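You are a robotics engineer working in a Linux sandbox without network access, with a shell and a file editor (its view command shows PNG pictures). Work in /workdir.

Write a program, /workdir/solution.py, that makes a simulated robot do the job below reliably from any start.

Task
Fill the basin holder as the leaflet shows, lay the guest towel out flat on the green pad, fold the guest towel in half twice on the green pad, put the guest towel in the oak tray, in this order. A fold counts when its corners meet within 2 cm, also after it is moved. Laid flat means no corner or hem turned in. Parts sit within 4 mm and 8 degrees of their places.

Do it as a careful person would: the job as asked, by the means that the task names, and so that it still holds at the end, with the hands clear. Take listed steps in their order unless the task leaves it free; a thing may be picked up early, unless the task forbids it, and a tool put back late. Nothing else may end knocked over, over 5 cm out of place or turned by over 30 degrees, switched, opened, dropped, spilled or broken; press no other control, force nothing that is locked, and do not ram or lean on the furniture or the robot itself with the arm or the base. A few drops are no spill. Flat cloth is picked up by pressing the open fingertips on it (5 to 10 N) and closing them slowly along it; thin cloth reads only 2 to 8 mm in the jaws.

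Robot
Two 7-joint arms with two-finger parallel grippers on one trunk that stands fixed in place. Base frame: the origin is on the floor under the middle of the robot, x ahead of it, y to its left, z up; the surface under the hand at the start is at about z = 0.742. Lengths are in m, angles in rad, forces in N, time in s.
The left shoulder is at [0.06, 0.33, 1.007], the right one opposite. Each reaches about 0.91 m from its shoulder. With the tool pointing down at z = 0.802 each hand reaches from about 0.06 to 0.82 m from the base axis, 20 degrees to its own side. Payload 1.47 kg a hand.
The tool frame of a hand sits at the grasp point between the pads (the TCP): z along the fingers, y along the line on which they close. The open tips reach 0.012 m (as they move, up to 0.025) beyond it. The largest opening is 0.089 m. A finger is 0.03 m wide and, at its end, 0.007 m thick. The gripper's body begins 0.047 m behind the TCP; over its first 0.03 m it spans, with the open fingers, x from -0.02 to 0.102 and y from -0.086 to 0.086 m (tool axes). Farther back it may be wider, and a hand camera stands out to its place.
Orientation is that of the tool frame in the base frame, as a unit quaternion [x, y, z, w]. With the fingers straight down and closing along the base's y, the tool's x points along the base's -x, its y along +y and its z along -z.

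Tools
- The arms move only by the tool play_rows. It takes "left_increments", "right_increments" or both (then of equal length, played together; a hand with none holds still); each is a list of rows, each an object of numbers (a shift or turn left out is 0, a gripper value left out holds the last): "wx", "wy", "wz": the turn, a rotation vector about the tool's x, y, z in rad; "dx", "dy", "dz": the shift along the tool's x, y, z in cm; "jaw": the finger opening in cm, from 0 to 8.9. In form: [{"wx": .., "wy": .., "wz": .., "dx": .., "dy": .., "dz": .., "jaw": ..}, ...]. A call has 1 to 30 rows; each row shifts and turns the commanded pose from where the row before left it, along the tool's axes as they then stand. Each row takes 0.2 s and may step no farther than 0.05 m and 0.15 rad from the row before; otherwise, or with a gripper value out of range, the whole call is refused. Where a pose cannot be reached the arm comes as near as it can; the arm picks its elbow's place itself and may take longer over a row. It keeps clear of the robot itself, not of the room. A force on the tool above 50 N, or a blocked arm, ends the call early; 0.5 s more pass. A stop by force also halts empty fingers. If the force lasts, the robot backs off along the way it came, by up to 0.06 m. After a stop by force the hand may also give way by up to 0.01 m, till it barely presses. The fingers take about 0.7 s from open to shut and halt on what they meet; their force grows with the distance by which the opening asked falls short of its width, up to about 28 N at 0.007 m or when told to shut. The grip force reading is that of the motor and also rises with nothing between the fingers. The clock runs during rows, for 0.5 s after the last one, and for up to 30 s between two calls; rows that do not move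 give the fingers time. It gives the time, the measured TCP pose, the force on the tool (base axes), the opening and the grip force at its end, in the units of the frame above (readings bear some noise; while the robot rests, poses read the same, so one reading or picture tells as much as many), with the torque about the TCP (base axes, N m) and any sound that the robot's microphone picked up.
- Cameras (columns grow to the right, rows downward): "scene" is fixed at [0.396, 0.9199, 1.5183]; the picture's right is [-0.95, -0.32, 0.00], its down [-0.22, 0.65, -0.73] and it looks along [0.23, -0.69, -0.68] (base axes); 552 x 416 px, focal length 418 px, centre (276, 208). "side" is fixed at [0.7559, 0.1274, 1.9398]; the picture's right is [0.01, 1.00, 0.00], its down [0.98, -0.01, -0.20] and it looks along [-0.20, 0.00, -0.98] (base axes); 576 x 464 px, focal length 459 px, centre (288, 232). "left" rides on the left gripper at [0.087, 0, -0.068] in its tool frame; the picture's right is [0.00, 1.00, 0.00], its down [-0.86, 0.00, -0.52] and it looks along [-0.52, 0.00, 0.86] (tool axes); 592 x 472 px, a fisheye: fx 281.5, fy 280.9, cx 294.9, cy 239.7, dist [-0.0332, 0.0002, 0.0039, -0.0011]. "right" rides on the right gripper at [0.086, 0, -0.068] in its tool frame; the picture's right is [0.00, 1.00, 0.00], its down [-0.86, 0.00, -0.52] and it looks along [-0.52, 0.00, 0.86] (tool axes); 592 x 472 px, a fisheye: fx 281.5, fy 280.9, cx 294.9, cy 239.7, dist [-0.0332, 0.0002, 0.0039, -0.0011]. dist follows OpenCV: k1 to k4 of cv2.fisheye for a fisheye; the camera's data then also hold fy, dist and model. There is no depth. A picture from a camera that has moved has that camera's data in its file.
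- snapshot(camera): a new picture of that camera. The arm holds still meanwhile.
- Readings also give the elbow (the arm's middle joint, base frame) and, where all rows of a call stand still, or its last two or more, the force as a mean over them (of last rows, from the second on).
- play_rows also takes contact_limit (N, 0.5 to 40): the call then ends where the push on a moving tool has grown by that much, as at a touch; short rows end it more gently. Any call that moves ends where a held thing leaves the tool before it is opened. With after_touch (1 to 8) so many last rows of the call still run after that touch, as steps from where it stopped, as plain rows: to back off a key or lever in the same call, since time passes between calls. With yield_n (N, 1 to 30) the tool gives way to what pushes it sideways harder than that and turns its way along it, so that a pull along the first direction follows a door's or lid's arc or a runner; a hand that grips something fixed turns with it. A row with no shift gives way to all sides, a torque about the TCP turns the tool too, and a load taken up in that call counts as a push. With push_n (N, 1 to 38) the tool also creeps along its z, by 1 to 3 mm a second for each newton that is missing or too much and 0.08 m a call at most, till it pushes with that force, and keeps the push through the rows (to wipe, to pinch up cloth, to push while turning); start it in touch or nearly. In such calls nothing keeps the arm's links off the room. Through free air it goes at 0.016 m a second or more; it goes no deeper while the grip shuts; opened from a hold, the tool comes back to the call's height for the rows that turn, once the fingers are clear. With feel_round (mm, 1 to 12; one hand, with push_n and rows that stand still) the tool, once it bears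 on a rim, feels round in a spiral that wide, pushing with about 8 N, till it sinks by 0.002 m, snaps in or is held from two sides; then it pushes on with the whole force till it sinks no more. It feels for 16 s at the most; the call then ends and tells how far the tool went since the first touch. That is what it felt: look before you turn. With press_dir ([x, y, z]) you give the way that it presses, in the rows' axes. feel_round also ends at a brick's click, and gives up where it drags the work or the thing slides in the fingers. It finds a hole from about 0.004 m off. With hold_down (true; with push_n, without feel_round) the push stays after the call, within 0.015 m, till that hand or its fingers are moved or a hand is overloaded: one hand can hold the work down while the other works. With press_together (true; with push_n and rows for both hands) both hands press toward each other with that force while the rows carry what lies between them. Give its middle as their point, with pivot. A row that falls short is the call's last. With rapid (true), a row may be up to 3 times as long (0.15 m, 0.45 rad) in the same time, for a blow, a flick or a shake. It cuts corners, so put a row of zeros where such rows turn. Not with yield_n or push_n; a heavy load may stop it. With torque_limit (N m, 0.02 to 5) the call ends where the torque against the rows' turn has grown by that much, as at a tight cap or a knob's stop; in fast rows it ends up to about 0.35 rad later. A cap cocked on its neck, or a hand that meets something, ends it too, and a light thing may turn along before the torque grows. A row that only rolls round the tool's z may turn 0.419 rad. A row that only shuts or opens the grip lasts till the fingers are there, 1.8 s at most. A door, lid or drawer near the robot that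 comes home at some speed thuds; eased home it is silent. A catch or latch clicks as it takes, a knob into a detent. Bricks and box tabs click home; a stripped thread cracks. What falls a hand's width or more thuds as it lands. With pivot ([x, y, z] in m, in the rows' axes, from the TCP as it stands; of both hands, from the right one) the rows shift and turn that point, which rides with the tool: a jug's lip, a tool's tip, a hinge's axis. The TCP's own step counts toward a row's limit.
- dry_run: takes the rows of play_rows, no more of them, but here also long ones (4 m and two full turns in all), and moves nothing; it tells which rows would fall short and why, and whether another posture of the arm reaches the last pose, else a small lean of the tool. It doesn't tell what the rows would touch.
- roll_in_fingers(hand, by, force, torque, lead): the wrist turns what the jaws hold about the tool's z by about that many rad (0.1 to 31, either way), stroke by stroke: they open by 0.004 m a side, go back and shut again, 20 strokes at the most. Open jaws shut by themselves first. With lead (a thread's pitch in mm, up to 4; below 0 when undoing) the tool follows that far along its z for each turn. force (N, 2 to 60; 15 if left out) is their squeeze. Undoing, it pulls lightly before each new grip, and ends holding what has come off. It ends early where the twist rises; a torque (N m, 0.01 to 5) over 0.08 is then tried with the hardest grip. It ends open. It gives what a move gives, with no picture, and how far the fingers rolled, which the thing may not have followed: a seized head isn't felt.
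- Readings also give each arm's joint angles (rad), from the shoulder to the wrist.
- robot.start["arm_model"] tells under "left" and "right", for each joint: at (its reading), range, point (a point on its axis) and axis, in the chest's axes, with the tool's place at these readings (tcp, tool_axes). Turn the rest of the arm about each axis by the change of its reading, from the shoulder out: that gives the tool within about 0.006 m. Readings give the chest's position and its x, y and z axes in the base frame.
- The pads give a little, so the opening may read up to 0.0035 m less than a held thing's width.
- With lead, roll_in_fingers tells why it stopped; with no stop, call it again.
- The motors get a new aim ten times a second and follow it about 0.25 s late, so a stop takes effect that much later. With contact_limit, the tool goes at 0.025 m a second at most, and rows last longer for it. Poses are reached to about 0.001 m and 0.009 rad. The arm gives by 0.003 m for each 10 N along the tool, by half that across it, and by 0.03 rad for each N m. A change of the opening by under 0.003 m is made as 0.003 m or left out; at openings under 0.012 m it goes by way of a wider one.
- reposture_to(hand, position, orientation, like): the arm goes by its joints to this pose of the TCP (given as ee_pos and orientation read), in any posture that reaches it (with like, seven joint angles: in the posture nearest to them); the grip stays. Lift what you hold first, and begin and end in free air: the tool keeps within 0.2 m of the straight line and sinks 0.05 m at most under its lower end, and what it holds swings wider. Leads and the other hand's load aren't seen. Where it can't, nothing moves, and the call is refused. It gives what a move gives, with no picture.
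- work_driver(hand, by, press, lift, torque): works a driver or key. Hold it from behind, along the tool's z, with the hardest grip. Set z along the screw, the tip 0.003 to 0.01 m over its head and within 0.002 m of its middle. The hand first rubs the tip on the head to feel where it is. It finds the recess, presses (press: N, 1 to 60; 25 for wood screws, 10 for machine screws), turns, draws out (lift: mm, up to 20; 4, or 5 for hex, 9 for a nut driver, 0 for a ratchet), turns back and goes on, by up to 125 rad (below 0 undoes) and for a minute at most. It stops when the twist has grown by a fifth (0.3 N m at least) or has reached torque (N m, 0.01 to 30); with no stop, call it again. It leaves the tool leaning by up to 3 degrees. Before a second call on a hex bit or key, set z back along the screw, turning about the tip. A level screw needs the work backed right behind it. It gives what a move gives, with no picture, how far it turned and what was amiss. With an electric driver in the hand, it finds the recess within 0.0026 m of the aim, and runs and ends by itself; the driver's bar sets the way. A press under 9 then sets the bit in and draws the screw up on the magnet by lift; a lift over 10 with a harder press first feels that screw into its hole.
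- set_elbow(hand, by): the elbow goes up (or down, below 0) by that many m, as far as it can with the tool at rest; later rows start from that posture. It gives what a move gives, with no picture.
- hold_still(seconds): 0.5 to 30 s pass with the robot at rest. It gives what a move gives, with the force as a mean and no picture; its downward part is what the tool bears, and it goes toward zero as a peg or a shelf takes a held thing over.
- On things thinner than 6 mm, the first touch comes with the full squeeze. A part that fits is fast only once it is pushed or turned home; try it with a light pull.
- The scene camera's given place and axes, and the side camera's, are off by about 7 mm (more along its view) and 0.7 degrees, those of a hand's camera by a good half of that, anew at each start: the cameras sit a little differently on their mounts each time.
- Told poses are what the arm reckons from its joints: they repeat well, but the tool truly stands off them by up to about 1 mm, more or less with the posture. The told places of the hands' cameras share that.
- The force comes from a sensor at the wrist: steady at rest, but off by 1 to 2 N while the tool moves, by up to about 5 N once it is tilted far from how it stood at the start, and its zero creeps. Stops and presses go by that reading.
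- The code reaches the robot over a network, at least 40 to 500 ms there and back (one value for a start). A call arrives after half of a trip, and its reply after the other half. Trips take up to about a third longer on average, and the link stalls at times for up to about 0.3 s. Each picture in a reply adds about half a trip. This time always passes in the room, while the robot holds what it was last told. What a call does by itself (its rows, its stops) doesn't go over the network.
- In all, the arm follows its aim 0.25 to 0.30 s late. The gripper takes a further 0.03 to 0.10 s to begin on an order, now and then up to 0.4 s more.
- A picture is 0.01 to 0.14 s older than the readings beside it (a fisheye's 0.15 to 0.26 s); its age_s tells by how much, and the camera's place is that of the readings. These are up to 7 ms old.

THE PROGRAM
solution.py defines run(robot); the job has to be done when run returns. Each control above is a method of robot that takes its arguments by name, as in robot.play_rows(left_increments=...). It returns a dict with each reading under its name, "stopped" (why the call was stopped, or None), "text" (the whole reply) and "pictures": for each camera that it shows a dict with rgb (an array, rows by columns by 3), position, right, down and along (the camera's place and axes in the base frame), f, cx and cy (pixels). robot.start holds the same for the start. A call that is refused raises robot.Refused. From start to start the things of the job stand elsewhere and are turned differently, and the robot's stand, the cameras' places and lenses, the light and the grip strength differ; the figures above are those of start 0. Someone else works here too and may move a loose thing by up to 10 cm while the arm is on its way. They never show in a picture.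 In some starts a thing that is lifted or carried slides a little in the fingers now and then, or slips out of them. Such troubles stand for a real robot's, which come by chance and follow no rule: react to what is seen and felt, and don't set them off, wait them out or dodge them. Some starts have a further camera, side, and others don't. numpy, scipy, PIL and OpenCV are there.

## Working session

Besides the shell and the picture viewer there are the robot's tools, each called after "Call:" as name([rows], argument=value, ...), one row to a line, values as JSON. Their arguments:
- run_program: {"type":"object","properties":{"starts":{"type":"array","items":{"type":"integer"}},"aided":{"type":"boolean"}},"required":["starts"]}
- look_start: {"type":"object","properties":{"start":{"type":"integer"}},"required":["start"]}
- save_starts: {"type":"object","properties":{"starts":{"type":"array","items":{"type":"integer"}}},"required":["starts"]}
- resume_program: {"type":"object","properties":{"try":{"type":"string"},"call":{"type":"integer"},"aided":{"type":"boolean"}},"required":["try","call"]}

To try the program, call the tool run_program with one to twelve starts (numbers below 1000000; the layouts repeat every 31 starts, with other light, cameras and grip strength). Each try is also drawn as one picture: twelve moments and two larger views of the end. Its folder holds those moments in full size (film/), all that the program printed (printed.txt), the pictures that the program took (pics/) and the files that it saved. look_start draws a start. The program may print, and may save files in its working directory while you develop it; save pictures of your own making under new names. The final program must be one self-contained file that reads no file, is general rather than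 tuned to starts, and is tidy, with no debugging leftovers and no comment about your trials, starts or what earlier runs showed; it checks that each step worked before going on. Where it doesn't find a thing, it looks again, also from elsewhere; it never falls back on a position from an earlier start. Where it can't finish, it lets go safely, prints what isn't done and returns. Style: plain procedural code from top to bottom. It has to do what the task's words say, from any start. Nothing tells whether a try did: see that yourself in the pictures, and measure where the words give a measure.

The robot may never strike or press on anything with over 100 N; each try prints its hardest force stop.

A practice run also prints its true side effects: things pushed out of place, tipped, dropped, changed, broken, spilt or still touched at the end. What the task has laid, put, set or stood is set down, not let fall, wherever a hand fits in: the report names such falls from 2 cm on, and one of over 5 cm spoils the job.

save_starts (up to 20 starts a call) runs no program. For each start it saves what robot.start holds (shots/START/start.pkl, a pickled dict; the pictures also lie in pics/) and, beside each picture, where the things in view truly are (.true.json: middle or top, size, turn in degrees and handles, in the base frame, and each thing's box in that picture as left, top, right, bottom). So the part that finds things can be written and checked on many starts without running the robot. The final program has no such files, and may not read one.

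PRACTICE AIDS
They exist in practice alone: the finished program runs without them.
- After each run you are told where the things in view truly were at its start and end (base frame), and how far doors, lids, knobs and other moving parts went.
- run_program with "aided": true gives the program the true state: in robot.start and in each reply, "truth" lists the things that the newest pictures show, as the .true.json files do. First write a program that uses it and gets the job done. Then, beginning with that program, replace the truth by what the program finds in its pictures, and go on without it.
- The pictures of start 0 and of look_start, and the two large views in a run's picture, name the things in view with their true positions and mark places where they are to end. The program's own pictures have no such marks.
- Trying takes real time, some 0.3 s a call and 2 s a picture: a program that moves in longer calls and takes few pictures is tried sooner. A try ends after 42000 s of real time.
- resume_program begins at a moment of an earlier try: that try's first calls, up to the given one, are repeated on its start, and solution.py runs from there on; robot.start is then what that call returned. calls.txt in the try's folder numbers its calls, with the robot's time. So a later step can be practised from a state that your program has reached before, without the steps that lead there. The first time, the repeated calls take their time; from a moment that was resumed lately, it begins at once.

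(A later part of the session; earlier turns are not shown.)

```bash
cd /workdir; sed -n 1,420p dev/p3_holder.py
```

```text
# ---------------------------------------------------------------- planning grips

OVER_ALL = TABLE_Z + 0.122  # above every part, in the holder or not
OVER_HOLDER = TABLE_Z + 0.047
WIDE = 0.088


def hand_points(width):
    """Points on the hand's outside in the tool frame, at this opening."""
    tip, half = tip_reach(width), width / 2
    fingers = [(x, side * (half + y), tip - back) for x in (-0.016, 0, 0.016) for side in (1, -1)
               for y, back in ((0, 0), (0.008, 0), (0, 0.02), (0.014, 0.02), (0.026, 0.04), (0.041, 0.058))]
    body = [(x, y, -0.047) for x in np.linspace(-0.02, 0.102, 8)
            for y in np.linspace(-1, 1, 9) * (half + 0.041 if x < 0.03 else 0.05)]
    wrist = [(*(0.048 * heading(angle)), z) for angle in np.arange(12) * np.pi / 6 for z in (-0.08, -0.12, -0.16, -0.2, -0.25)]
    return np.array(fingers + body + wrist)


def clearance(points, *but):
    """How far these points keep from all things but those named."""
    return min([gap_to(name, frame, points).min() for name, frame in known["frames"].items() if name not in but] + [1.0])


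def best_pose(names, point, yaws, pitch, width, depth, facing=None):
    """The cheapest pose at this pitch that has the point so deep between the pads, and its cost; None if there is none.

    It keeps clear of all but the things named. Poses with the camera turned away from the place facing cost more."""
    best, least = None, np.inf
    for yaw in yaws:
        axes = tool(yaw, pitch)
        tcp = point - depth * axes[:, 2]
        roll = abs(roll_of("left", tcp, axes))
        if roll < 2.85 and in_reach("left", tcp, axes) and in_reach("left", tcp + 0.125 * UP, axes):
            points = placed((tcp, axes), hand_points(width))
            room = clearance(points, *names)
            cost = 0.03 * roll + 40 * max(0, 0.012 - room) + 0.5 * abs(pitch)
            cost += 0 if facing is None else max(0, heading(yaw) @ (point - facing)[:2])
            if room > 0.002 and points[:, 2].min() > level_at(point) and cost < least:
                best, least = (tcp, axes), cost
    return best, least


def grip_yaws(name, frame, narrow):
    """The turns of the hand in which it can hold a standing part."""
    if "rings" in THINGS[name]:
        return np.arange(24) * np.pi / 12
    return bearing(frame[1][:, 0]) + narrow * np.pi / 2 + np.array([0, np.pi])


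def grip_ways(name, frame, goal, narrow):
    """The ways to bring a part from frame to goal: the hand's turns and its pitch at first, and the same at last."""
    pitches = np.r_[0, np.arange(-0.3, 1.2, 0.1)]
    if not lies(frame):
        return [(grip_yaws(name, frame, narrow), pitch, grip_yaws(name, goal, narrow), pitch) for pitch in pitches]
    top = bearing(frame[1][:, 2])
    if lies(goal):
        return [([top + turn], pitch, [bearing(goal[1][:, 2]) + turn], pitch) for pitch in pitches for turn in (0, np.pi)]
    return [([top + turn], pitch, grip_yaws(name, goal, narrow), pitch + np.pi / 2 - turn)
            for turn, pitch in ((0, -0.35), (0, -0.5), (np.pi, 0.8), (np.pi, 0.95))]


def plan_move(name, goal, tips=False, narrow=False, start=None):
    """The poses for taking a part where it is, or at start, and for leaving it in the frame goal, and its width; or None.

    With tips it is held by its top between the fingertips; with narrow, by its narrow way."""
    thing, frame = THINGS[name], start or known["frames"][name]
    thickness, width, length = thing["size"]
    width = thickness if narrow else width
    height, depth = (length - 0.009, 0.016) if tips else (thing["grip"], 0.01)
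    if lies(frame):
        height = length / 2 if lies(goal) else min(height, length - 0.014)
    best, least = None, np.inf
    for yaws, pitch, last_yaws, last_pitch in grip_ways(name, frame, goal, narrow):
        deep = max(depth, lies(frame) * (0.025 + (0.016 * abs(np.sin(pitch)) + 0.001 - thickness / 2) / np.cos(pitch)))
        take, cost = best_pose([name], placed(frame, height * UP), yaws, pitch, width + 0.02, deep)
        if cost < least and deep < 0.03:
            leave, more = best_pose([name], placed(goal, height * UP), last_yaws, last_pitch, width + 0.012, deep,
                                    known["frames"][HOLDER][0])
            if cost + more < least and inverse("left", *leave) is not None:
                best, least = (take, leave, width), cost + more
    return best


def seat_of(name):
    holder = known["frames"][HOLDER]
    return placed(holder, [THINGS[name]["socket"], 0, SOCKET_FLOOR]), holder[1]


def free_places(name, reach=0.52):
    """Bare places near the holder and at about this reach, the best first."""
    room = ndimage.distance_transform_edt(known["bare"]) * CELL
    for other, frame in known["frames"].items():
        if other != name:
            room = np.minimum(room, gap_to(other, frame, on_z(CELLS, TABLE_Z + 0.01)))
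    step = np.abs((np.abs(pad_local(CELLS)) - PAD_HALF).max(-1))
    merit = np.minimum(room, 0.08) - 0.1 * np.abs(np.linalg.norm(CELLS - shoulder("left")[:2], axis=-1) - reach)
    merit -= 0.03 * np.linalg.norm(CELLS - known["frames"][HOLDER][0][:2], axis=-1) + (step < 0.04) + (room < 0.04)
    places = []
    while len(places) < 12 and (not places or merit.max() > -0.5):
        places.append(CELLS[np.unravel_index(merit.argmax(), merit.shape)])
        merit[np.linalg.norm(CELLS - places[-1], axis=-1) < 0.05] = -9
    return places


# ---------------------------------------------------------------- finding the holder and the parts

def hover(point, axes, extra=0.0):
    """The pose straight over this one with the whole hand above all parts."""
    return point + UP * max(0.0, OVER_ALL + extra - placed((point, axes), hand_points(0.05))[:, 2].min()), axes


def rise(hands):
    """Lift empty hands above all parts and bring their elbows up."""
    sunk = [hand for hand in hands if abs(known["reply"][hand + "_joint angles"][2]) > 0.7]
    tops = {hand: hover(*known["aim"][hand], 0.05 * (hand in sunk)) for hand in hands}
    low = {hand: [top] for hand, top in tops.items() if top[0][2] > aimed(hand)[2] + 0.003}
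    if low:
        move(low, speed=0.12)
    for hand in sunk:
        if inverse(hand, *known["aim"][hand]) is not None:
            reposture(hand, *known["aim"][hand])


def side_views(turn=0):
    """Look over the table's left side from three places, other ones at each turn."""
    views = []
    for x, y, yaw, lean in ((0.62, 0.24, 0.0, 0.45), (0.53, 0.47, 0.0, 0.45), (0.45, 0.38, -1.2, 0.2)):
        rise(["left"])
        point = np.array([x, y, 1.06]) + 0.05 * at(heading(2.0 * turn) * (turn > 0), 0)
        go({"left": [(point, tool(yaw + 0.5 * np.sin(2.0 * turn), lean))]}, jaw=WIDE, rest=2)
        views.append(look("left"))
    return views


def close_view(point, axes):
    """Look at a point from just above all parts, with the fingers wide open."""
    rise(["left"])
    go({"left": [hover(point - 0.08 * axes[:, 2], axes)]}, jaw=WIDE, rest=3)
    return look("left")


def holder_view():
    """Look at the holder across its length, so that no part in it hides another."""
    middle, axes = known["frames"][HOLDER]
    return close_view(*leaning("left", at(middle, OVER_ALL - 0.02), easy_yaw("left", middle, bearing(axes[:, 1]))))


def note(name, frame):
    """Keep a thing's frame. With the holder's go those of the parts in it, and the place where it belongs."""
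    if name == HOLDER:
        frame = at(frame[0], np.clip(frame[0][2], TABLE_Z, PAD_Z)), frame[1]
        moved = HOLDER not in known["frames"] or np.linalg.norm(frame[0] - known["frames"][HOLDER][0]) > 0.025
        if moved and not known["slid"]:
            known["home"] = frame
    known["frames"][name] = frame
    known["frames"].update({part: seat_of(part) for part in known["seated"]})


def track(name, views, reach=0.2):
    """Bring a thing's frame up to date, seeking it within reach if it has moved. Gives how far it was off, or None."""
    old = known["frames"][name]
    frame, match = fit(name, views, old, on_table(name, old), (0.003, 0.002, 0.001))
    dbg("track", name, frame[0] - old[0], round(match, 2))  #DBG
    if match < (0.72 if name == HOLDER else 0.6):
        other = locate(name, views, cells_near(old[0], reach), max(0.72, match + 0.15))
        if other is None and match < 0.55:
            return None
        frame = other or frame
    note(name, frame)
    marks = np.diag(THINGS[name]["size"]) / 2
    return np.linalg.norm(placed(frame, marks) - placed(old, marks), axis=1).max()


def is_seated(name, views):
    """Whether the views show this part standing at the bottom of its socket."""
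    seat = seat_of(name)
    frame, match = fit(name, views, seat, 0.001 * np.eye(6)[:2], (0.003, 0.002, 0.001))
    dbg("seated?", name, frame[0] - seat[0], round(match, 2), round(float(shows_tint(name, views, frame)), 2))  #DBG
    return match > 0.75 - 0.3 * shows_tint(name, views, frame) and np.linalg.norm(frame[0] - seat[0]) < 0.005


def take_stock(views=()):
    """Find the holder and the parts, looking again from elsewhere for those that are missed."""
    cells, views = cells_near(pad_point(0.03, 0.36), 0.43), list(views)
    for turn in range(3):
        views += side_views(turn) if turn or not views else []
        map_table(views)
        if HOLDER not in known["frames"] or track(HOLDER, views, 0.4) is None:
            holder = locate(HOLDER, views, cells)
            if holder is None:
                continue
            note(HOLDER, holder)
        known["seated"] = [name for name in PARTS if is_seated(name, views)]
        for name in PARTS:
            known["frames"].pop(name, None)
            frame = seat_of(name) if name in known["seated"] else locate(name, views, cells)
            if name in known["seated"] or frame and gap_to(HOLDER, known["frames"][HOLDER], frame[0] + 0.01 * UP) > -0.005:
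                note(name, frame)
        dbg_truth("stock")  #DBG
        if all(name in known["frames"] for name in PARTS):
            return
    if HOLDER not in known["frames"]:
        raise Trouble("the holder was not found")


# ---------------------------------------------------------------- filling the holder

def take_part(name, goal, **way):
    """Look at a part from close by and grip it. Gives the tool axes for leaving it in the frame goal."""
    for _ in range(4):
        plan = plan_move(name, goal, **way)
        if plan is None:
            raise Trouble("there is no way to grip the %s" % name)
        (point, axes), leave, width = plan
        dbg("plan", name, [(p[0], round(bearing(p[1][:, 0]), 2), round(np.arcsin(p[1][2, 0]), 2)) for p in plan[:2]])  #DBG
        before, view = known["frames"][name], close_view(point, axes)
        off = track(name, [view])
        if off is None:
            raise Trouble("the %s is no longer where it was" % name)
        if off < 0.006:
            break
    else:
        raise Trouble("the %s does not stay in its place" % name)
    frame = known["frames"][name]
    point, axes = placed(frame, within(before, point)), frame[1] @ before[1].T @ axes
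    go({"left": [hover(point, axes)]}, jaw=min(WIDE, width + 0.02), speed=0.12, rest=1)
    go({"left": [at(point, min(aimed("left")[2], point[2] + 0.04))]}, speed=0.1)
    if not move({"left": [point]}, contact_limit=6.0) and aimed("left")[2] > point[2] + 0.004:
        raise Trouble("the fingers met something on their way to the %s" % name)
    set_jaws(["left"], 0.0)
    if not -0.005 - 0.01 * ("label" in THINGS[name] and "rings" in THINGS[name]) < opening("left") - width < 0.004:
        raise Trouble("the fingers missed the %s" % name)
    known["held"] = dict(name=name, width=opening("left") + 0.001, offset=within(pose("left"), frame[0]) * [1, 0, 1],
                         turn=axes.T @ frame[1], leave=leave[1])
    del known["frames"][name]
    look("left"); dbg_truth("gripped %.4f" % opening("left"), name)  #DBG
    return leave[1]


def still_held():
    return "held" in known and opening("left") > 0.6 * known["held"]["width"]


def check_grip():
    """Make sure that the part is still held as it was gripped. One that has slid down to its cap hangs lower."""
    held = known["held"]
    if not still_held():
        raise Trouble("the %s slipped out of the fingers" % held["name"])
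    if opening("left") < held["width"] - 0.006:
        held.update(width=opening("left") + 0.001, offset=held["offset"] - 0.045 * pose("left")[1][2])
        raise Trouble("the %s slid down in the fingers" % held["name"])


def pose_for(foot, axes):
    """The hand's pose with these axes that has the held part's foot at this point."""
    return foot - axes @ known["held"]["offset"], axes


def carry_over(xy, axes):
    """Lift the held part no higher than the things on its way ask for, and bring its foot over this place."""
    name, (point, now) = known["held"]["name"], known["aim"]["left"]
    if lies(held_frame()):
        go({"left": [at(point, OVER_ALL + 0.09)]}, speed=0.1)
        go({"left": [pose_for(at(xy, OVER_ALL + 0.03), axes)]}, speed=0.15, rest=3)
        return
    start = held_frame((point, now))[0]
    end = pose_for(at(xy, start[2]), axes)
    turn = roll_of("left", *end) + outward("left", end[0]) - roll_of("left", point, now) - outward("left", point)
    radius, height = THINGS[name]["size"][1] / 2, THINGS[name]["size"][2]
    outside = np.concatenate([ring(radius, z, np.arange(12) * np.pi / 6)[0] for z in (0, height / 2, height)])
    for z in (OVER_HOLDER, TABLE_Z + 0.065, TABLE_Z + 0.1, OVER_ALL):
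        way = [pose_for(at(start[:2] + share * (xy - start[:2]), z), spin(share * turn * UP) @ now)
               for share in np.linspace(0, 1, 25)]
        rooms = [clearance(np.r_[placed(stop, hand_points(known["held"]["width"])), placed(held_frame(stop), outside)])
                 for stop in way]
        if min(rooms) > max(0.006, min(0.013, 0.9 * rooms[0], 0.9 * rooms[-1])):
            break
    dbg("carry at", round(z - TABLE_Z, 3), round(min(rooms), 3))  #DBG
    go({"left": [at(point, way[0][0][2])]}, speed=0.07)
    go({"left": way[6:-1:6] + [pose_for(at(xy, z), axes)]}, speed=0.15, ease=True, rest=3)
    check_grip()


def lower_till_touch(z, limit):
    """Lower the held part till it bears on something, its foot no farther than to z. Tells whether it does."""
    move({"left": [aimed("left", (z - held_frame()[0][2]) * UP)]}, speed=0.02, contact_limit=limit)
    return "changed by as much" in (known["reply"]["stopped"] or "")


def open_and_rise():
    """Let go of the part that stands in place, and lift the hand off it."""
    set_jaws(["left"], min(WIDE, known.pop("held")["width"] + 0.012))
    go({"left": [aimed("left", 0.025 * UP)]}, speed=0.06)
    rise(["left"])


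def set_down(foot, axes):
    """Leave the held part on a free place."""
    carry_over(foot[:2], axes)
    go({"left": [pose_for(foot + 0.03 * UP, axes)]}, speed=0.1)
    lower_till_touch(foot[2] - 0.035, 3.0)
    open_and_rise()


def aim_at_socket(name, axes):
    """Bring the held part's foot just over its socket by sight. The tool axes are given in the holder's frame."""
    for _ in range(4):
        off = track(HOLDER, [look("left")])
        dbg_truth("aim", HOLDER)  #DBG
        if off is None:
            raise Trouble("the holder is no longer where it was")
        seat, holder_axes = seat_of(name)
        if off > 0.008:
            carry_over(seat[:2], holder_axes @ axes)
            continue
        z = held_frame()[0][2]
        go({"left": [pose_for(at(seat, level), holder_axes @ axes) for level in (z, OVER_HOLDER)]}, speed=0.08, rest=3)
        check_grip()
        if z < TABLE_Z + 0.07:
            return
    raise Trouble("the holder does not stay in its place")


def insert(name, axes):
    """Carry the held part over its socket, and push it home."""
    carry_over(seat_of(name)[0][:2], axes)
    axes = known["frames"][HOLDER][1].T @ axes
    for twist in (0.0, 0.035, -0.035):
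        aim_at_socket(name, spin(twist * UP) @ axes)
        floor = seat_of(name)[0][2]
        lower_till_touch(floor - 0.008, 6.0)
        look("left"); dbg_truth("pushed %.4f" % (held_frame()[0][2] - floor), name)  #DBG
        if held_frame()[0][2] > floor + 0.011 and still_held():
            play({"left": [{"dz": 0.0}] * 10}, push_n=8.0, feel_round=4.0, press_dir=(-pose("left")[1][2]).tolist())
            known["aim"]["left"] = pose("left")
            dbg_truth("felt %.4f" % (held_frame()[0][2] - floor), name)  #DBG
        if floor + 0.002 < held_frame()[0][2] < floor + 0.017 and still_held():
            lower_till_touch(floor - 0.006, 8.0)
        if not still_held() or held_frame()[0][2] < floor + 0.015:
            open_and_rise()
            return
        go({"left": [aimed("left", 0.015 * UP)]}, speed=0.04, rest=3)
    raise Trouble("the %s does not go into its socket" % name)


def way_aside(name):
    """A frame on a free place to which a part can be brought, and the way to hold it for that; or None.

    A lying part is stood up, or else laid where it can be stood up next."""
    if not lies(known["frames"][name]):
        moves = [(upright(xy, outward("left", xy)), dict(tips=tips, narrow=narrow))
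                 for tips in (False, True) for narrow in (False, True) for xy in free_places(name)]
        return next(((goal, way) for goal, way in moves if plan_move(name, goal, **way)), None)
    stands = [upright(xy, outward("left", xy)) for xy in free_places(name, 0.62)]
    lays = [fallen(name, xy, outward("left", xy) + turn) for xy in free_places(name) for turn in (1.8, -1.8, 0.0)]
    return next(((goal, {}) for goal in stands + lays if plan_move(name, goal)
                 and (not lies(goal) or any(plan_move(name, stand, start=goal) for stand in stands))), None)


def gap_between(name, other, shift=0.0):
    """About how far a part keeps from another thing, if that is shifted so."""
    _, width, height = THINGS[name]["size"]
    spine = placed(known["frames"][name], np.outer(np.linspace(0.15, 0.85, 5) * height, UP))
    return gap_to(other, known["frames"][other], spine - shift).min() - width / 2


def shift_away(name, loose):
    """The shift of the holder that gives this part most room, and keeps it on the table and off the loose parts."""
    fingers, shifts = placed(holder_grip(), hand_points(WIDE)), []
    for angle in np.arange(16) * np.pi / 8:
        way = [at(length * heading(angle), 0) for length in (0.012, 0.024, 0.035)]
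        if known["table"][cell_of(holder_corners() + way[-1])].all() and all(
                clearance(fingers + shift, HOLDER, *known["seated"]) > 0.002
                and gap_between(part, HOLDER, shift) > min(0.006, gap_between(part, HOLDER)) for shift in way for part in loose):
            shifts.append(way[-1])
    if not shifts or gap_between(name, HOLDER) > 0.06:
        raise Trouble("there is no way to grip the %s" % name)
    return max(shifts, key=lambda shift: gap_between(name, HOLDER, shift))[:2]


def move_aside(name):
    """Bring a part that lies, or is hemmed in or far away, to a free place. If it cannot be gripped, make room round it."""
    loose = [part for part in PARTS if part in known["frames"] and part not in known["seated"]]
    for part in sorted(loose, key=lambda part: gap_between(name, part)):
        found = gap_between(name, part) < 0.06 and way_aside(part)
        if found:
            goal, way = found
            return set_down(goal[0], take_part(part, goal, **way))
    slide_holder(shift_away(name, loose))


def put_in_holder(name):
    """One try at bringing a part into its socket, or at least to where it can be gripped for that."""
    if name not in known["frames"]:
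        raise Trouble("the %s was not found" % name)
    if lies(known["frames"][name]) or plan_move(name, seat_of(name)) is None:
        move_aside(name)
        take_stock()
        return
    insert(name, take_part(name, seat_of(name)))
    known["seated"].append(name)
    note(name, seat_of(name))
    views = [holder_view()]
    dbg_truth("released", name)  #DBG
    if track(HOLDER, views) is None or not is_seated(name, views):
        raise Trouble("the %s is not seen in its socket" % name)


def free_the_hand():
    """After a mishap: set down what the left hand still holds, or else open it and lift it."""
    known["aim"]["left"] = pose("left")
    if still_held():
        held = known["held"]
        xy = free_places(held["name"])[0]
        axes = tool(outward("left", xy), np.arcsin(held["leave"][2, 0]))
        set_down(at(xy, level_at(xy) + lies((None, axes @ held["turn"])) * THINGS[held["name"]]["size"][0] / 2), axes)
    else:
        known.pop("held", None)
        set_jaws(["left"], min(WIDE, opening("left") + 0.012))
    rise(["left"])
```

```bash
cd /workdir; sed -n 420,520p dev/p3_holder.py; cat dev/p5_main.py
```

```text
    rise(["left"])


def fill_holder(views=()):
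    """Look at the holder, and put the parts that it lacks in their sockets in the leaflet's order."""
    take_stock(views)
    mishap = False
    for _ in range(18):
        try:
            if mishap:
                free_the_hand()
                take_stock()
            missing, mishap = [name for name in PARTS if name not in known["seated"]], False
            if not missing:
                return
            put_in_holder(missing[0])
        except Trouble as trouble:
            print("Trying again, as", trouble)
            dbg("TROUBLE", trouble)  #DBG
            mishap = True
    raise Trouble("not all parts could be put in the holder")


# ---------------------------------------------------------------- making room on the pad

def holder_corners():
    length, width, _ = THINGS[HOLDER]["size"]
    return placed(known["frames"][HOLDER], [(a * length / 2, b * width / 2, 0) for a in (1, -1) for b in (1, -1)])


def holder_side():
    """How far to the left of the pad's middle the holder begins."""
    return pad_local(holder_corners())[:, 1].min()


def holder_grip():
    """The pose that has the holder between the pads: at the soap's end, or else where its sockets are empty."""
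    frame = known["frames"][HOLDER]
    names, yaws = [HOLDER] + [SOAP] * (SOAP in known["seated"]), bearing(frame[1][:, 0]) + np.array([0, np.pi])
    for x in (0.108, 0.05, 0.0, -0.05, -0.108):
        grips = [best_pose(names, placed(frame, [x, 0, 0.027]), [yaw], pitch, WIDE, 0.002)
                 for yaw in yaws for pitch in np.arange(-0.3, 0.8, 0.1)]
        for grip, _ in sorted(grips, key=lambda result: result[1]):
            if grip and inverse("left", *grip) is not None:
                return grip
    raise Trouble("there is no way to grip the holder")


def slide_holder(shift):
    """Grip the holder and slide it by this much."""
    before, grip = known["frames"][HOLDER], holder_grip()
    dbg("slide", shift, holder_side(), grip[0])  #DBG
    if (track(HOLDER, [close_view(*grip)]) or 1.0) > 0.012:
        raise Trouble("the holder is no longer where it was")
    frame = known["frames"][HOLDER]
    point, axes = placed(frame, within(before, grip[0])), frame[1] @ before[1].T @ grip[1]
    go({"left": [hover(point, axes), point + 0.04 * UP]}, speed=0.1)
    go({"left": [point]}, contact_limit=6.0)
    set_jaws(["left"], 0.0)
    if abs(opening("left") - THINGS[HOLDER]["size"][1]) < 0.005:
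        known["slid"] = True
        move({"left": [point + 0.0015 * UP, point + at(shift, 0.0015), point + at(shift, 0)]}, speed=0.02, contact_limit=20.0)
        note(HOLDER, (frame[0] + at(pose("left")[0] - point, 0), frame[1]))
    set_jaws(["left"], WIDE)
    rise(["left"])
    dbg_truth("slid", HOLDER)  #DBG


def shift_off_pad():
    """The shift of the holder that leaves the towel room on the pad."""
    return max(0.0, 0.238 - holder_side()) * pad_axes()[:, 1]


def shift_home():
    """The shift that brings the holder back to its place."""
    return (known["home"][0] - known["frames"][HOLDER][0])[:2]


def settle_holder(wanted_shift, slack):
    """Slide the holder till the shift that is still wanted is within slack, and see that it is still full."""
    for _ in range(4):
        fill_holder()
        if np.linalg.norm(wanted_shift()) <= slack:
            return
        try:
            slide_holder(wanted_shift())
        except Trouble as trouble:
            print("Trying again, as", trouble)
            dbg("TROUBLE", trouble)  #DBG
            free_the_hand()
    raise Trouble("the holder could not be slid to its place")



# ---------------------------------------------------------------- the job

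STEPS = ["fill the basin holder", "lay the towel flat", "fold the towel twice", "put the towel in the tray"]


def fold_and_store(done):
    """Lay the towel flat, fold it twice and put it in the tray. A step that fails its check sends it back to the first."""
    for most in itertools.chain((0.018, 0.018, 0.019, 0.019), itertools.repeat(0.02)):
        cells = lay_flat()
        dbg_fold("flat", cells)  #DBG
        done.append(STEPS[1])
        try:
            cells = fold_across(*fold_lengthwise(cells))
            check_corners(cells, rectangle_of(cells)[1], PAD_Z, most + 0.001)
            if FORCE(1): raise Trouble("forced")  #DBG
            done.append(STEPS[2])
            check_corners(*put_in_tray(cells), TRAY_FLOOR, most)
            if FORCE(2): raise Trouble("forced")  #DBG
            done.append(STEPS[3])
            return
        except Trouble as trouble:
            print("The towel is not right yet, as", trouble)
            dbg("TROUBLE", trouble)  #DBG
            del done[1:]
            let_go()


def run(robot):
    done = []
    wake(robot)
    if "truth" in robot.start: _D['truth'].update({t['name']: t for t in robot.start['truth']})  #DBG
    try:
        views = find_pad()
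        go({"right": [parked("right")]})
        views += side_views()
        calibrate(views)
        fill_holder([view for view in views if view["hand"] == "left"])
        settle_holder(shift_off_pad, 0.005)
        done.append(STEPS[0])
        go({"left": [parked("left")]})
        find_tray()
        choose_spot()
        dbg("spot", pad_local(known["spot"]), holder_side())  #DBG
        fold_and_store(done)
    except Trouble as trouble:
        print("Stopping, as", trouble)
        dbg("FAILED", trouble)  #DBG
    try:
        free_the_hand()
        let_go()
        if done:
            go({"right": [parked("right")]})
            settle_holder(shift_home, 0.035)
            go({"left": [parked("left")]})
    except Trouble as trouble:
        print("Not tidied up, as", trouble)
        dbg("FAILED", trouble)  #DBG
    if known["seated"] != PARTS:
        done = done[1:]
    print("All done." if done == STEPS else "Not done: " + ", ".join(step for step in STEPS if step not in done))
```

```bash
cd /workdir; cat dev/p2_camera.py dev/p3_see.py
```

```text
# ---------------------------------------------------------------- the hand cameras

def view_of(hand, picture):
    """A hand's picture with its colours as logs of red and blue over green, and the parts free of the gripper."""
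    rgb = picture["rgb"].astype(np.float32)
    logs = np.log(cv2.GaussianBlur(rgb, (0, 0), 0.8) + 2)
    view = dict(picture, hand=hand, rgb=rgb, light=logs[..., 1], tint=logs[..., [0, 2]] - logs[..., 1:2])
    rows, columns = np.indices(rgb.shape[:2])
    inside = np.hypot(columns - view["cx"], rows - view["cy"]) < 1.02 * view["f"]
    body = rows > view["cy"] + 0.55 * view["f"]
    dark = (rgb.max(-1) < 62) & (rows > view["cy"]) & (np.abs(view["tint"]).max(-1) < 0.3)
    fingers = ndimage.binary_propagation(body, mask=body | ndimage.binary_opening(dark, iterations=2))
    fingers = cv2.morphologyEx(fingers.astype(np.uint8), cv2.MORPH_CLOSE, np.ones((11, 11), np.uint8))
    view["free"] = inside & (cv2.dilate(fingers, np.ones((9, 9), np.uint8)) == 0)
    green = view["free"] & (view["tint"][..., 0] < -0.09) & (view["tint"][..., 1] < -0.05) & (view["light"] > 4.2)
    if green.sum() > 8000 or hand not in known["tint"]:
        known["tint"][hand] = np.median(view["tint"][green], axis=0) if green.any() else np.array([-0.21, -0.25])
    view["red"], view["blue"] = np.moveaxis(view["tint"] - known["tint"][hand], -1, 0).astype(np.float32)
    return view


def look(hand):
    return view_of(hand, call("snapshot", camera=hand)["pictures"][hand])


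def camera_pose(view, mount=None):
    """The camera's place and axes, with its mount's error taken out."""
    mount = known["mount"].get(view["hand"], np.zeros(6)) if mount is None else mount
    axes = np.array([view["right"], view["down"], view["along"]], float).T
    return view["position"] + axes @ mount[:3], axes @ spin(mount[3:])


def bend(view, angle):
    k = view["dist"]
    return angle * (1 + angle ** 2 * (k[0] + angle ** 2 * (k[1] + angle ** 2 * (k[2] + angle ** 2 * k[3]))))


def project(view, points):
    """The pixels of points in the base frame."""
    origin, axes = camera_pose(view)
    x, y, z = np.moveaxis((np.asarray(points, float) - origin) @ axes, -1, 0)
    radius = np.hypot(x, y) + 1e-12
    scale = bend(view, np.minimum(np.arctan2(radius, z), 1.6)) / radius
    return np.stack([view["cx"] + view["f"] * scale * x, view["cy"] + view["fy"] * scale * y], -1)


def rays(view, pixels, mount=None):
    """The camera's place and the directions in which it sees these pixels."""
    origin, axes = camera_pose(view, mount)
    pixels = np.asarray(pixels, float)
    x, y = (pixels[..., 0] - view["cx"]) / view["f"], (pixels[..., 1] - view["cy"]) / view["fy"]
    radius = np.hypot(x, y) + 1e-12
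    angle = radius
    for _ in range(6):
        angle = angle + radius - bend(view, angle)
    return origin, np.stack([np.sin(angle) * x / radius, np.sin(angle) * y / radius, np.cos(angle)], -1) @ axes.T


def on_level(view, pixels, z, mount=None):
    """Where the pixels' rays meet the level z, as x and y."""
    origin, ways = rays(view, pixels, mount)
    return origin[:2] + ways[..., :2] * (z - origin[2]) / np.minimum(ways[..., 2:], -1e-3)


def sample(image, pixels):
    """An image's values at a two-dimensional array of pixels."""
    return cv2.remap(image.astype(np.float32), pixels.astype(np.float32), None, cv2.INTER_LINEAR)


def on_z(xy, z):
    return np.concatenate([xy, np.broadcast_to(z, np.shape(xy)[:-1])[..., None]], -1)


def largest(mask):
    labels, count = ndimage.label(mask)
    return labels == 1 + np.argmax(np.bincount(labels.ravel())[1:]) if count else np.zeros(mask.shape, bool)


def pad_colour(view):
    return view["free"] & (np.abs(view["red"]) < 0.13) & (np.abs(view["blue"]) < 0.13)


def table_colour(view):
    return view["free"] & (np.abs(view["red"] - 0.3) < 0.06) & (np.abs(view["blue"] - 0.02) < 0.06)


# ---------------------------------------------------------------- the pad, and the cameras' mounts

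def pad_axes(pad=None):
    yaw = (known["pad"] if pad is None else pad)[2]
    return np.array([heading(yaw), across(heading(yaw))]).T


def pad_point(x, y):
    """The point x beyond and y to the left of the pad's middle."""
    return known["pad"][:2] + pad_axes() @ [x, y]


def pad_local(xy):
    return (np.asarray(xy)[..., :2] - known["pad"][:2]) @ pad_axes()


def rough_pad(views):
    """The pad's middle and turn from the green in these views, or None."""
    grid = np.moveaxis(np.mgrid[0.15:1.15:0.004, -0.6:0.6:0.004], 0, -1)
    green = np.zeros(grid.shape[:2], bool)
    for view in views:
        green |= sample(pad_colour(view), project(view, on_z(grid, PAD_Z))) > 0.5
    green = largest(ndimage.binary_opening(green, np.ones((7, 7))))
    if green.sum() < 5000:
        return None
    middle, size, degrees = cv2.minAreaRect(grid[green].astype(np.float32))
    if np.abs(np.sort(size) - 2 * PAD_HALF).max() > 0.05:
        return None
    return np.r_[middle, wrap(4 * np.radians(degrees)) / 4]


def pad_edge_pixels(view, width):
    """Pixels on the pad's edges, sought within width of where they should be, and each edge's normal."""
    offsets = np.linspace(-width, width, 41)
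    spots, normals = [], []
    for normal in np.array([[1.0, 0], [-1, 0], [0, 1], [0, -1]]):
        reach = np.abs(across(normal)) @ PAD_HALF - 0.02
        for along in np.arange(-reach, reach, 0.008):
            spots.append(normal * PAD_HALF + along * across(normal))
            normals.append(normal)
    spots, normals = np.array(spots), np.array(normals)
    lines = known["pad"][:2] + (spots[:, None] + offsets[:, None] * normals[:, None]) @ pad_axes().T
    pixels = project(view, on_z(lines, PAD_Z))
    redness = sample(view["rgb"][..., 0], pixels)
    inner, outer = redness[:, :4].mean(1), redness[:, -4:].mean(1)
    good = (sample(pad_colour(view), pixels)[:, :4].min(1) > 0.9) & (sample(view["free"], pixels).min(1) > 0.9)
    good &= (sample(view["red"], pixels)[:, -3] > 0.22) & (sample(view["blue"], pixels)[:, -3] < 0.15) & (outer > 1.3 * inner)
    share = (redness - inner[:, None]) / (outer - inner + 1e-6)[:, None]
    after = np.clip(np.argmax(share > 0.5, axis=1), 1, 40)
    each = np.arange(len(spots))
    part = (0.5 - share[each, after - 1]) / (share[each, after] - share[each, after - 1] + 1e-9)
    found = pixels[each, after - 1] + np.clip(part, 0, 1)[:, None] * (pixels[each, after] - pixels[each, after - 1])
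    return found[good], normals[good]


def calibrate(views):
    """Fit the pad's place and the errors of the cameras' mounts to the pad's edges in these views."""
    def misses(values):
        out = [values[3:15] / np.tile([0.004] * 3 + [0.007] * 3, 2)]
        for view, (pixels, normals) in zip(views, edges):
            mount = values[3:9] if view["hand"] == "left" else values[9:15]
            seen = on_level(view, pixels, PAD_Z, mount)
            distance = np.linalg.norm(on_z(seen, PAD_Z) - view["position"], axis=1)
            local = (seen - values[:2]) @ pad_axes(values)
            beyond = (local * normals).sum(1) - np.abs(normals) @ PAD_HALF
            out.append(beyond / distance ** 2 * (view["position"][2] - PAD_Z) * view["f"])
        return np.concatenate(out)

    values = np.r_[known["pad"], np.zeros(12)]
    for width in (0.022, 0.012, 0.01):
        edges = [pad_edge_pixels(view, width) for view in views]
        values = least_squares(misses, values, loss="soft_l1", f_scale=0.5, x_scale=0.003).x
        known["pad"], known["mount"] = values[:3], {"left": values[3:9], "right": values[9:15]}
    dbg("calibrated", np.round(values * 1000, 1).tolist(), [len(e[0]) for e in edges], np.median(np.abs(misses(values))))  #DBG


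def find_pad():
    """Look at the pad with both hands from several sides, and give those views."""
    views = [view_of(hand, known["robot"].start["pictures"][hand]) for hand in HANDS]
    reposture("left", np.array([0.45, 0.30, 1.06]), tool(-0.5))
    reposture("right", np.array([0.45, -0.20, 1.06]), tool(0.4))
    for left, right in (((0.50, 0.16), (0.50, -0.16)), ((0.58, 0.28), (0.58, -0.04)), ((0.58, 0.04), (0.58, -0.28))):
        go({"left": [leaning("left", at(left, 1.06), 0.0, 0.2)], "right": [leaning("right", at(right, 1.06), 0.0, 0.2)]}, rest=1)
        views += [look(hand) for hand in HANDS]
        known["pad"] = rough_pad(views)
        if known["pad"] is not None:
            break
    else:
        raise Trouble("the green pad was not found")
    go({hand: [leaning(hand, at(pad_point(-0.06, SIDE[hand] * 0.2), 0.97), -SIDE[hand] * np.pi / 2)] for hand in HANDS}, rest=1)
    return views + [look(hand) for hand in HANDS]


# ---------------------------------------------------------------- seeing rigid things

CELL = 0.002
CELLS = np.moveaxis(np.mgrid[0.2:1.1:CELL, -0.75:0.8:CELL], 0, -1)


def cell_of(xy):
    """The indices of the cells at these places."""
    index = np.clip(np.rint((np.asarray(xy)[..., :2] - CELLS[0, 0]) / CELL), 0, np.array(CELLS.shape[:2]) - 1).astype(int)
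    return index[..., 0], index[..., 1]


def cells_near(xy, reach):
    (top, bottom), (first, last) = cell_of([xy[:2] - reach, xy[:2] + reach])
    return CELLS[top:bottom + 1, first:last + 1]


def map_table(views):
    """Note the cells that show bare table or pad, and those of the table that are clear of the leaflet."""
    bare, shown = 0.0, 0.0
    for view in views:
        pixels = project(view, on_z(CELLS, TABLE_Z))
        bare, shown = bare + sample(pad_colour(view) | table_colour(view), pixels), shown + sample(view["free"], pixels)
    bare = largest(ndimage.binary_opening(ndimage.binary_closing(bare > 0.5 * shown + 0.1, iterations=2), iterations=4))
    x, y = np.moveaxis(pad_local(CELLS), -1, 0)
    if "table" not in known:
        paper = (tinted(BEAKER, views, on_z(CELLS, TABLE_Z)) > 0.3) & (x > 0)
        paper = ndimage.binary_opening(ndimage.binary_closing(paper, np.ones((21, 21))), np.ones((41, 41)))
        known["table"] = (x > -PAD_HALF[0] - 0.02) & (x < 0.42) & (y < np.percentile(y[bare & (x < 0)], 99) - 0.01) & ~paper
    known["bare"] = bare & known["table"]


def placed(frame, points):
    """Points given in a frame (origin, axes), in the base frame."""
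    return frame[0] + np.asarray(points, float) @ frame[1].T


def within(frame, points):
    """Points of the base frame, in a frame."""
    return (np.asarray(points, float) - frame[0]) @ frame[1]


def level_at(xy):
    return PAD_Z if (np.abs(pad_local(xy)) < PAD_HALF).all() else TABLE_Z


def upright(xy, yaw=0.0):
    return at(xy, level_at(xy)), spin(yaw * UP)


def fallen(name, xy, yaw):
    """The frame of a part that lies with its middle at this place and its top toward yaw."""
    thickness, _, height = THINGS[name]["size"]
    return at(xy - heading(yaw) * height / 2, level_at(xy) + thickness / 2), spin(yaw * UP) @ spin([0, np.pi / 2, 0])


def lies(frame):
    return frame[1][2, 2] < 0.5


def ring(radius, z, angles, x=0.0):
    """Points on a level circle, and its way at each."""
    return on_z([x, 0] + radius * heading(angles).T, z), on_z(heading(angles + np.pi / 2).T, 0.0)


def segment(a, b, count):
    """Points on a straight edge, clear of its ends, and its way at each."""
    a, b = np.array(a, float), np.array(b, float)
    return a + np.linspace(0.12, 0.88, count)[:, None] * (b - a), np.tile(unit(b - a), (count, 1))


def rectangle(length, width, z, x=0.0):
    corners = [(x + a * length / 2, b * width / 2, z) for a, b in ((1, 1), (-1, 1), (-1, -1), (1, -1))]
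    return [segment(a, b, 4 + int(np.hypot(a[0] - b[0], a[1] - b[1]) / 0.008)) for a, b in zip(corners, np.roll(corners, 1, 0))]


def round_edges(thing, eye):
    (foot, low), (waist, high), (top, height) = thing["rings"]
    facing, arc = bearing(eye), np.linspace(-1, 1, 12)
    edges = [ring(top, height, facing + np.pi + np.linspace(-1, 1, 24) * (3.0 if top > 0.02 else 1.6))]
    if eye[2] < height:
        edges = [ring(top, height, facing + 1.1 * arc)]
    if np.hypot(*eye[:2]) > 1.5 * waist + 0.15 * abs(eye[2]):
        graze = np.arccos(waist / np.hypot(*eye[:2]))
        edges += [segment(at(foot * heading(side), low), at(waist * heading(side), high), 12) for side in (facing - graze, facing + graze)]
        edges.append(ring(foot, low, facing + np.pi * (eye[2] < 0) + 1.1 * arc))
        edges += [ring(waist, z, facing + 0.8 * arc[::2] + 0.07) for z in thing.get("label", ())]
    return edges


def soap_edges(thing, eye):
    """The edges of the faces that look toward the eye, and those of the label."""
    half, middle = np.array(thing["size"]) / 2, thing["size"][2] / 2 * UP
    edges = []
    for axis in range(3):
        first, second = np.eye(3)[axis - 1], np.eye(3)[axis - 2]
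        for normals in ((a * first, b * second) for a in (1, -1) for b in (1, -1)):
            centre, reach = middle + sum(normals) * half, np.eye(3)[axis] * half
            if max(normal @ unit(eye - centre) for normal in normals) > 0.15:
                edges.append(segment(centre - reach, centre + reach, 4 + int(half[axis] / 0.004)))
    if abs(unit(eye - middle)[0]) > 0.4:
        edges += [segment((np.sign(eye[0]) * half[0], -0.02, z), (np.sign(eye[0]) * half[0], 0.02, z), 8) for z in thing["label"]]
    return edges


def edges_of(name, eye):
    """Points on the edges that a thing shows to an eye, and the edges' ways, all in the thing's frame."""
    thing = THINGS[name]
    if name in PARTS:
        edges = soap_edges(thing, eye) if name == SOAP else round_edges(thing, eye)
    else:
        edges = rectangle(*thing.get("mouth", thing["size"]))
    for part in PARTS if name == HOLDER else ():
        socket, bore, height = THINGS[part]["socket"], THINGS[part]["bore"], thing["size"][2]
        if part not in known["seated"]:
            edges += rectangle(*bore, height, socket) if part == SOAP else [ring(bore / 2, height, np.arange(16) * np.pi / 8, socket)]
    return np.concatenate([points for points, _ in edges]), np.concatenate([ways for _, ways in edges])


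def gap_to(name, frame, points):
    """About how far outside a thing each of these points lies."""
    size, local = np.array(THINGS[name]["size"]), within(frame, points)
    beside = (np.abs(local[..., :2]) - size[:2] / 2).max(-1)
    if "rings" in THINGS[name]:
        beside = np.hypot(local[..., 0], local[..., 1]) - size[0] / 2
    if name == TRAY:  # only its rim is in the way
        beside = np.abs(beside + 0.003) - 0.003
    return np.maximum(beside, np.abs(local[..., 2] - size[2] / 2) - size[2] / 2)


def held_frame(hand_pose=None):
    """The frame of the part in the left hand, if that is in this pose."""
    point, axes = hand_pose or pose("left")
    return point + axes @ known["held"]["offset"], axes @ known["held"]["turn"]


def unhidden(eye, points, but):
    """Which of these points no part but the one named hides from the eye."""
    frames = dict(known["frames"], **({known["held"]["name"]: held_frame()} if "held" in known else {}))
    sights = points[:, None] + np.linspace(0.01, 0.8, 40)[:, None] * (eye - points)[:, None]
    clear = points[:, 2] > (TABLE_Z + THINGS[HOLDER]["size"][2] + 0.003) * (but in known["seated"])
    for name in PARTS:
        if name != but and name in frames:
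            clear &= gap_to(name, frames[name], sights).min(1) > 0.002
    return clear


def likeness(view, name, pixels):
    """From 0 to 1, how much each of these pixels has a thing's tint."""
    red, blue, red_spread, blue_spread = THINGS[name]["tint"]
    off = ((sample(view["red"], pixels) - red) / red_spread) ** 2 + ((sample(view["blue"], pixels) - blue) / blue_spread) ** 2
    return np.exp(-off ** 2)


def match_edges(view, name, frame, reach):
    """For a thing's edge points in a view: those points, the edge pixels within reach, the normals, the contrasts."""
    eye = camera_pose(view)[0]
    local, ways = edges_of(name, within(frame, eye))
    points = placed(frame, local)
    pixels = project(view, points)
    normals = across((project(view, points + 1e-4 * ways @ frame[1].T) - pixels).T).T
    normals /= np.linalg.norm(normals, axis=1, keepdims=True) + 1e-12
    width = 1.5 + reach * view["f"] / np.linalg.norm(points - eye, axis=1).mean()
    offsets = np.arange(-width - 2, width + 2.1, 0.25)
    lines = pixels[:, None] + offsets[:, None] * normals[:, None]
    colours = sample(view["rgb"], lines)
    change = ndimage.gaussian_filter1d(colours, 3.0, axis=1, order=1) * 4 / (colours.mean((1, 2))[:, None, None] + 15)
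    slope = np.linalg.norm(change - 0.6 * change.mean(-1, keepdims=True), axis=-1)
    peaks = (slope >= np.roll(slope, 1, 1)) & (slope > np.roll(slope, -1, 1)) & (np.abs(offsets) <= width)
    own = 0.4 + ndimage.maximum_filter1d(likeness(view, name, lines), 21, axis=1)
    best = np.argmax(peaks * own * np.sqrt(slope) * np.exp(-0.7 * (offsets / width) ** 2), axis=1)
    each = np.arange(len(points))
    seen = (sample(view["free"], lines).min(1) > 0.9) & unhidden(eye, points, name)
    return local[seen], lines[each, best][seen], normals[seen], (slope * peaks)[each, best][seen]


def match_all(view, name, frame, reach):
    """As match_edges, with the parts in the holder counted as belonging to it."""
    matches = [match_edges(view, name, frame, reach)]
    for part in known["seated"] if name == HOLDER else ():
        seat = [THINGS[part]["socket"], 0, SOCKET_FLOOR]
        local, found, normals, contrasts = match_edges(view, part, (placed(frame, seat), frame[1]), reach)
        matches.append((local[::2] + seat, found[::2], normals[::2], contrasts[::2]))
    return [np.concatenate(column) for column in zip(*matches)]


def fit(name, views, frame, freedom, reaches=(0.005, 0.003, 0.001)):
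    """Move a frame till the thing's edges lie on those in the views. Gives it, and how well they match, from 0 to 1.

    Each row of freedom is a shift and a turn in the base frame, of the size that may be expected."""
    def moved(values):
        twist = values @ freedom
        return frame[0] + twist[:3], spin(twist[3:]) @ frame[1]

    def misses(values):
        now = moved(values)
        return np.concatenate([((project(view, placed(now, local)) - found) * normals).sum(1)
                               for view, (local, found, normals, _) in zip(views, matches)])

    values = np.zeros(len(freedom))
    for reach in reaches:
        matches = [match_all(view, name, moved(values), reach) for view in views]
        weights = np.minimum(1, np.concatenate([match[3] for match in matches]) / 0.03)
        if len(weights) < 12:
            return frame, 0.0
        values = least_squares(lambda values: np.r_[weights * misses(values), 0.5 * values], values,
                               loss="cauchy", f_scale=0.4 + 250 * reach, max_nfev=15).x
    return moved(values), np.mean(weights * np.exp(-(misses(values) / 1.2) ** 4))


def on_table(name, frame):
    """The ways in which a thing on the table can be off."""
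    sizes = [0.005, 0.005, 0.0005 * (name == HOLDER), 0, 0, 0.1 * ("rings" not in THINGS[name] or lies(frame))]
    return np.diag(sizes)[np.flatnonzero(sizes)]


def tinted(name, views, points):
    """For each of a two-dimensional array of points, how much it has the thing's tint in the views that show it."""
    total, count = 0.0, 0.2
    for view in views:
        pixels = project(view, points)
        shown = sample(view["free"], pixels)
        if points.size < 100:
            shown = shown * unhidden(camera_pose(view)[0], points.reshape(-1, 3), name).reshape(shown.shape)
        total, count = total + shown * likeness(view, name, pixels), count + shown
    return total / count


def shows_tint(name, views, frame):
    """From 0 to 1, how much a thing's upper end has its tint, if it is in this frame."""
    length, width, height = THINGS[name]["size"]
    marks = [(0, 0, height - below) for below in (0.003, 0.007, 0.015, 0.025)]
    if name == BEAKER:
        marks = ring(width / 2 - 0.001, height, np.arange(12) * np.pi / 6)[0]
    if name not in PARTS:
        marks = [(x, y * (width / 2 - 0.004), height) for x in np.linspace(-0.45, 0.45, 8) * length for y in (1, -1)]
    return min(1.0, np.percentile(tinted(name, views, placed(frame, [marks])), 70) / 0.4)


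def spots(name, views, cells, level, half, count):
    """The places and turns at which a level rectangle, disc or rim best explains a thing's tint over these cells."""
    prints = (tinted(name, views, on_z(cells, TABLE_Z + level)) * known["table"][cell_of(cells)]).astype(np.float32)
    reach = int(np.linalg.norm(half) / CELL) + 8
    grid = np.moveaxis(np.mgrid[-reach:reach + 1, -reach:reach + 1], 0, -1) * CELL
    yaws, scores = np.arange(0, np.pi, 0.006 / max(half)) if len(half) == 2 else [0.0], []
    for yaw in yaws:
        local = np.abs(grid @ np.array([heading(yaw), across(heading(yaw))]).T)
        beyond = (local - half).max(-1) if len(half) == 2 else np.linalg.norm(local, axis=-1) - half[0]
        inside, halo = beyond < -0.001, (beyond > 0.004) & (beyond < 0.013)
        if name == BEAKER and len(half) == 1:
            inside = np.abs(beyond - 0.001) < 0.0013
        scores.append(cv2.filter2D(prints, -1, inside / inside.sum() - halo / halo.sum(), borderType=cv2.BORDER_CONSTANT))
    turns, scores, found = np.argmax(scores, axis=0), np.max(scores, axis=0), []
    while len(found) < count and scores.max() > 0.15:
        best = np.unravel_index(scores.argmax(), scores.shape)
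        found.append((cells[best], yaws[turns[best]]))
        scores[np.linalg.norm(cells - cells[best], axis=-1) < max(half)] = 0
    return found


def verified(name, views, guess):
    """A guess at a thing's frame after fitting, and its merit from 0 to 1: how well its edges and its tint match."""
    frame, match = fit(name, views, guess, on_table(name, guess))
    return frame, match * (0.65 + 0.35 * shows_tint(name, views, frame))


def locate(name, views, cells, least=0.55):
    """The frame of a thing that stands or lies over these cells, or None if no place has this merit."""
    thing = THINGS[name]
    length, width, height = thing["size"]
    half = [thing["rings"][2][0]] if "rings" in thing else [length / 2, width / 2]
    count = 1 if name == TRAY else 4  # the tray's edges also match when it is shifted lengthwise, but its colour does not
    guesses = [upright(xy, yaw + turn) for xy, yaw in spots(name, views, cells, height - 0.001, half, count)
               for turn in ((0, np.pi) if name == HOLDER else (0,))]
    if name in PARTS:
        guesses += [fallen(name, xy, yaw + turn) for xy, yaw in spots(name, views, cells, length * 0.7, [height / 2, width / 2], 2)
                    for turn in np.arange(0, 6, np.pi / 2 if name == SOAP else np.pi)]
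    results = [verified(name, views, guess) for guess in guesses]
    frame, merit = max(results, key=lambda result: result[1] - 0.05 * lies(result[0]), default=(None, 0))
    if frame and merit < 0.8:
        results = [verified(name, views, (frame[0] + shift * at(heading(angle), 0), frame[1]))
                   for shift in ((0.006,) if name in PARTS else (0.011, 0.022)) for angle in np.arange(6) * np.pi / 3]
        frame, merit = max(results + [(frame, merit)], key=lambda result: result[1])
    dbg("locate", name, frame and (frame[0], lies(frame)), sorted([(round(m, 2), int(lies(f))) for f, m in results])[::-1][:3])  #DBG
    known["last"] = results  #DBG
    return frame if merit > least else None
```

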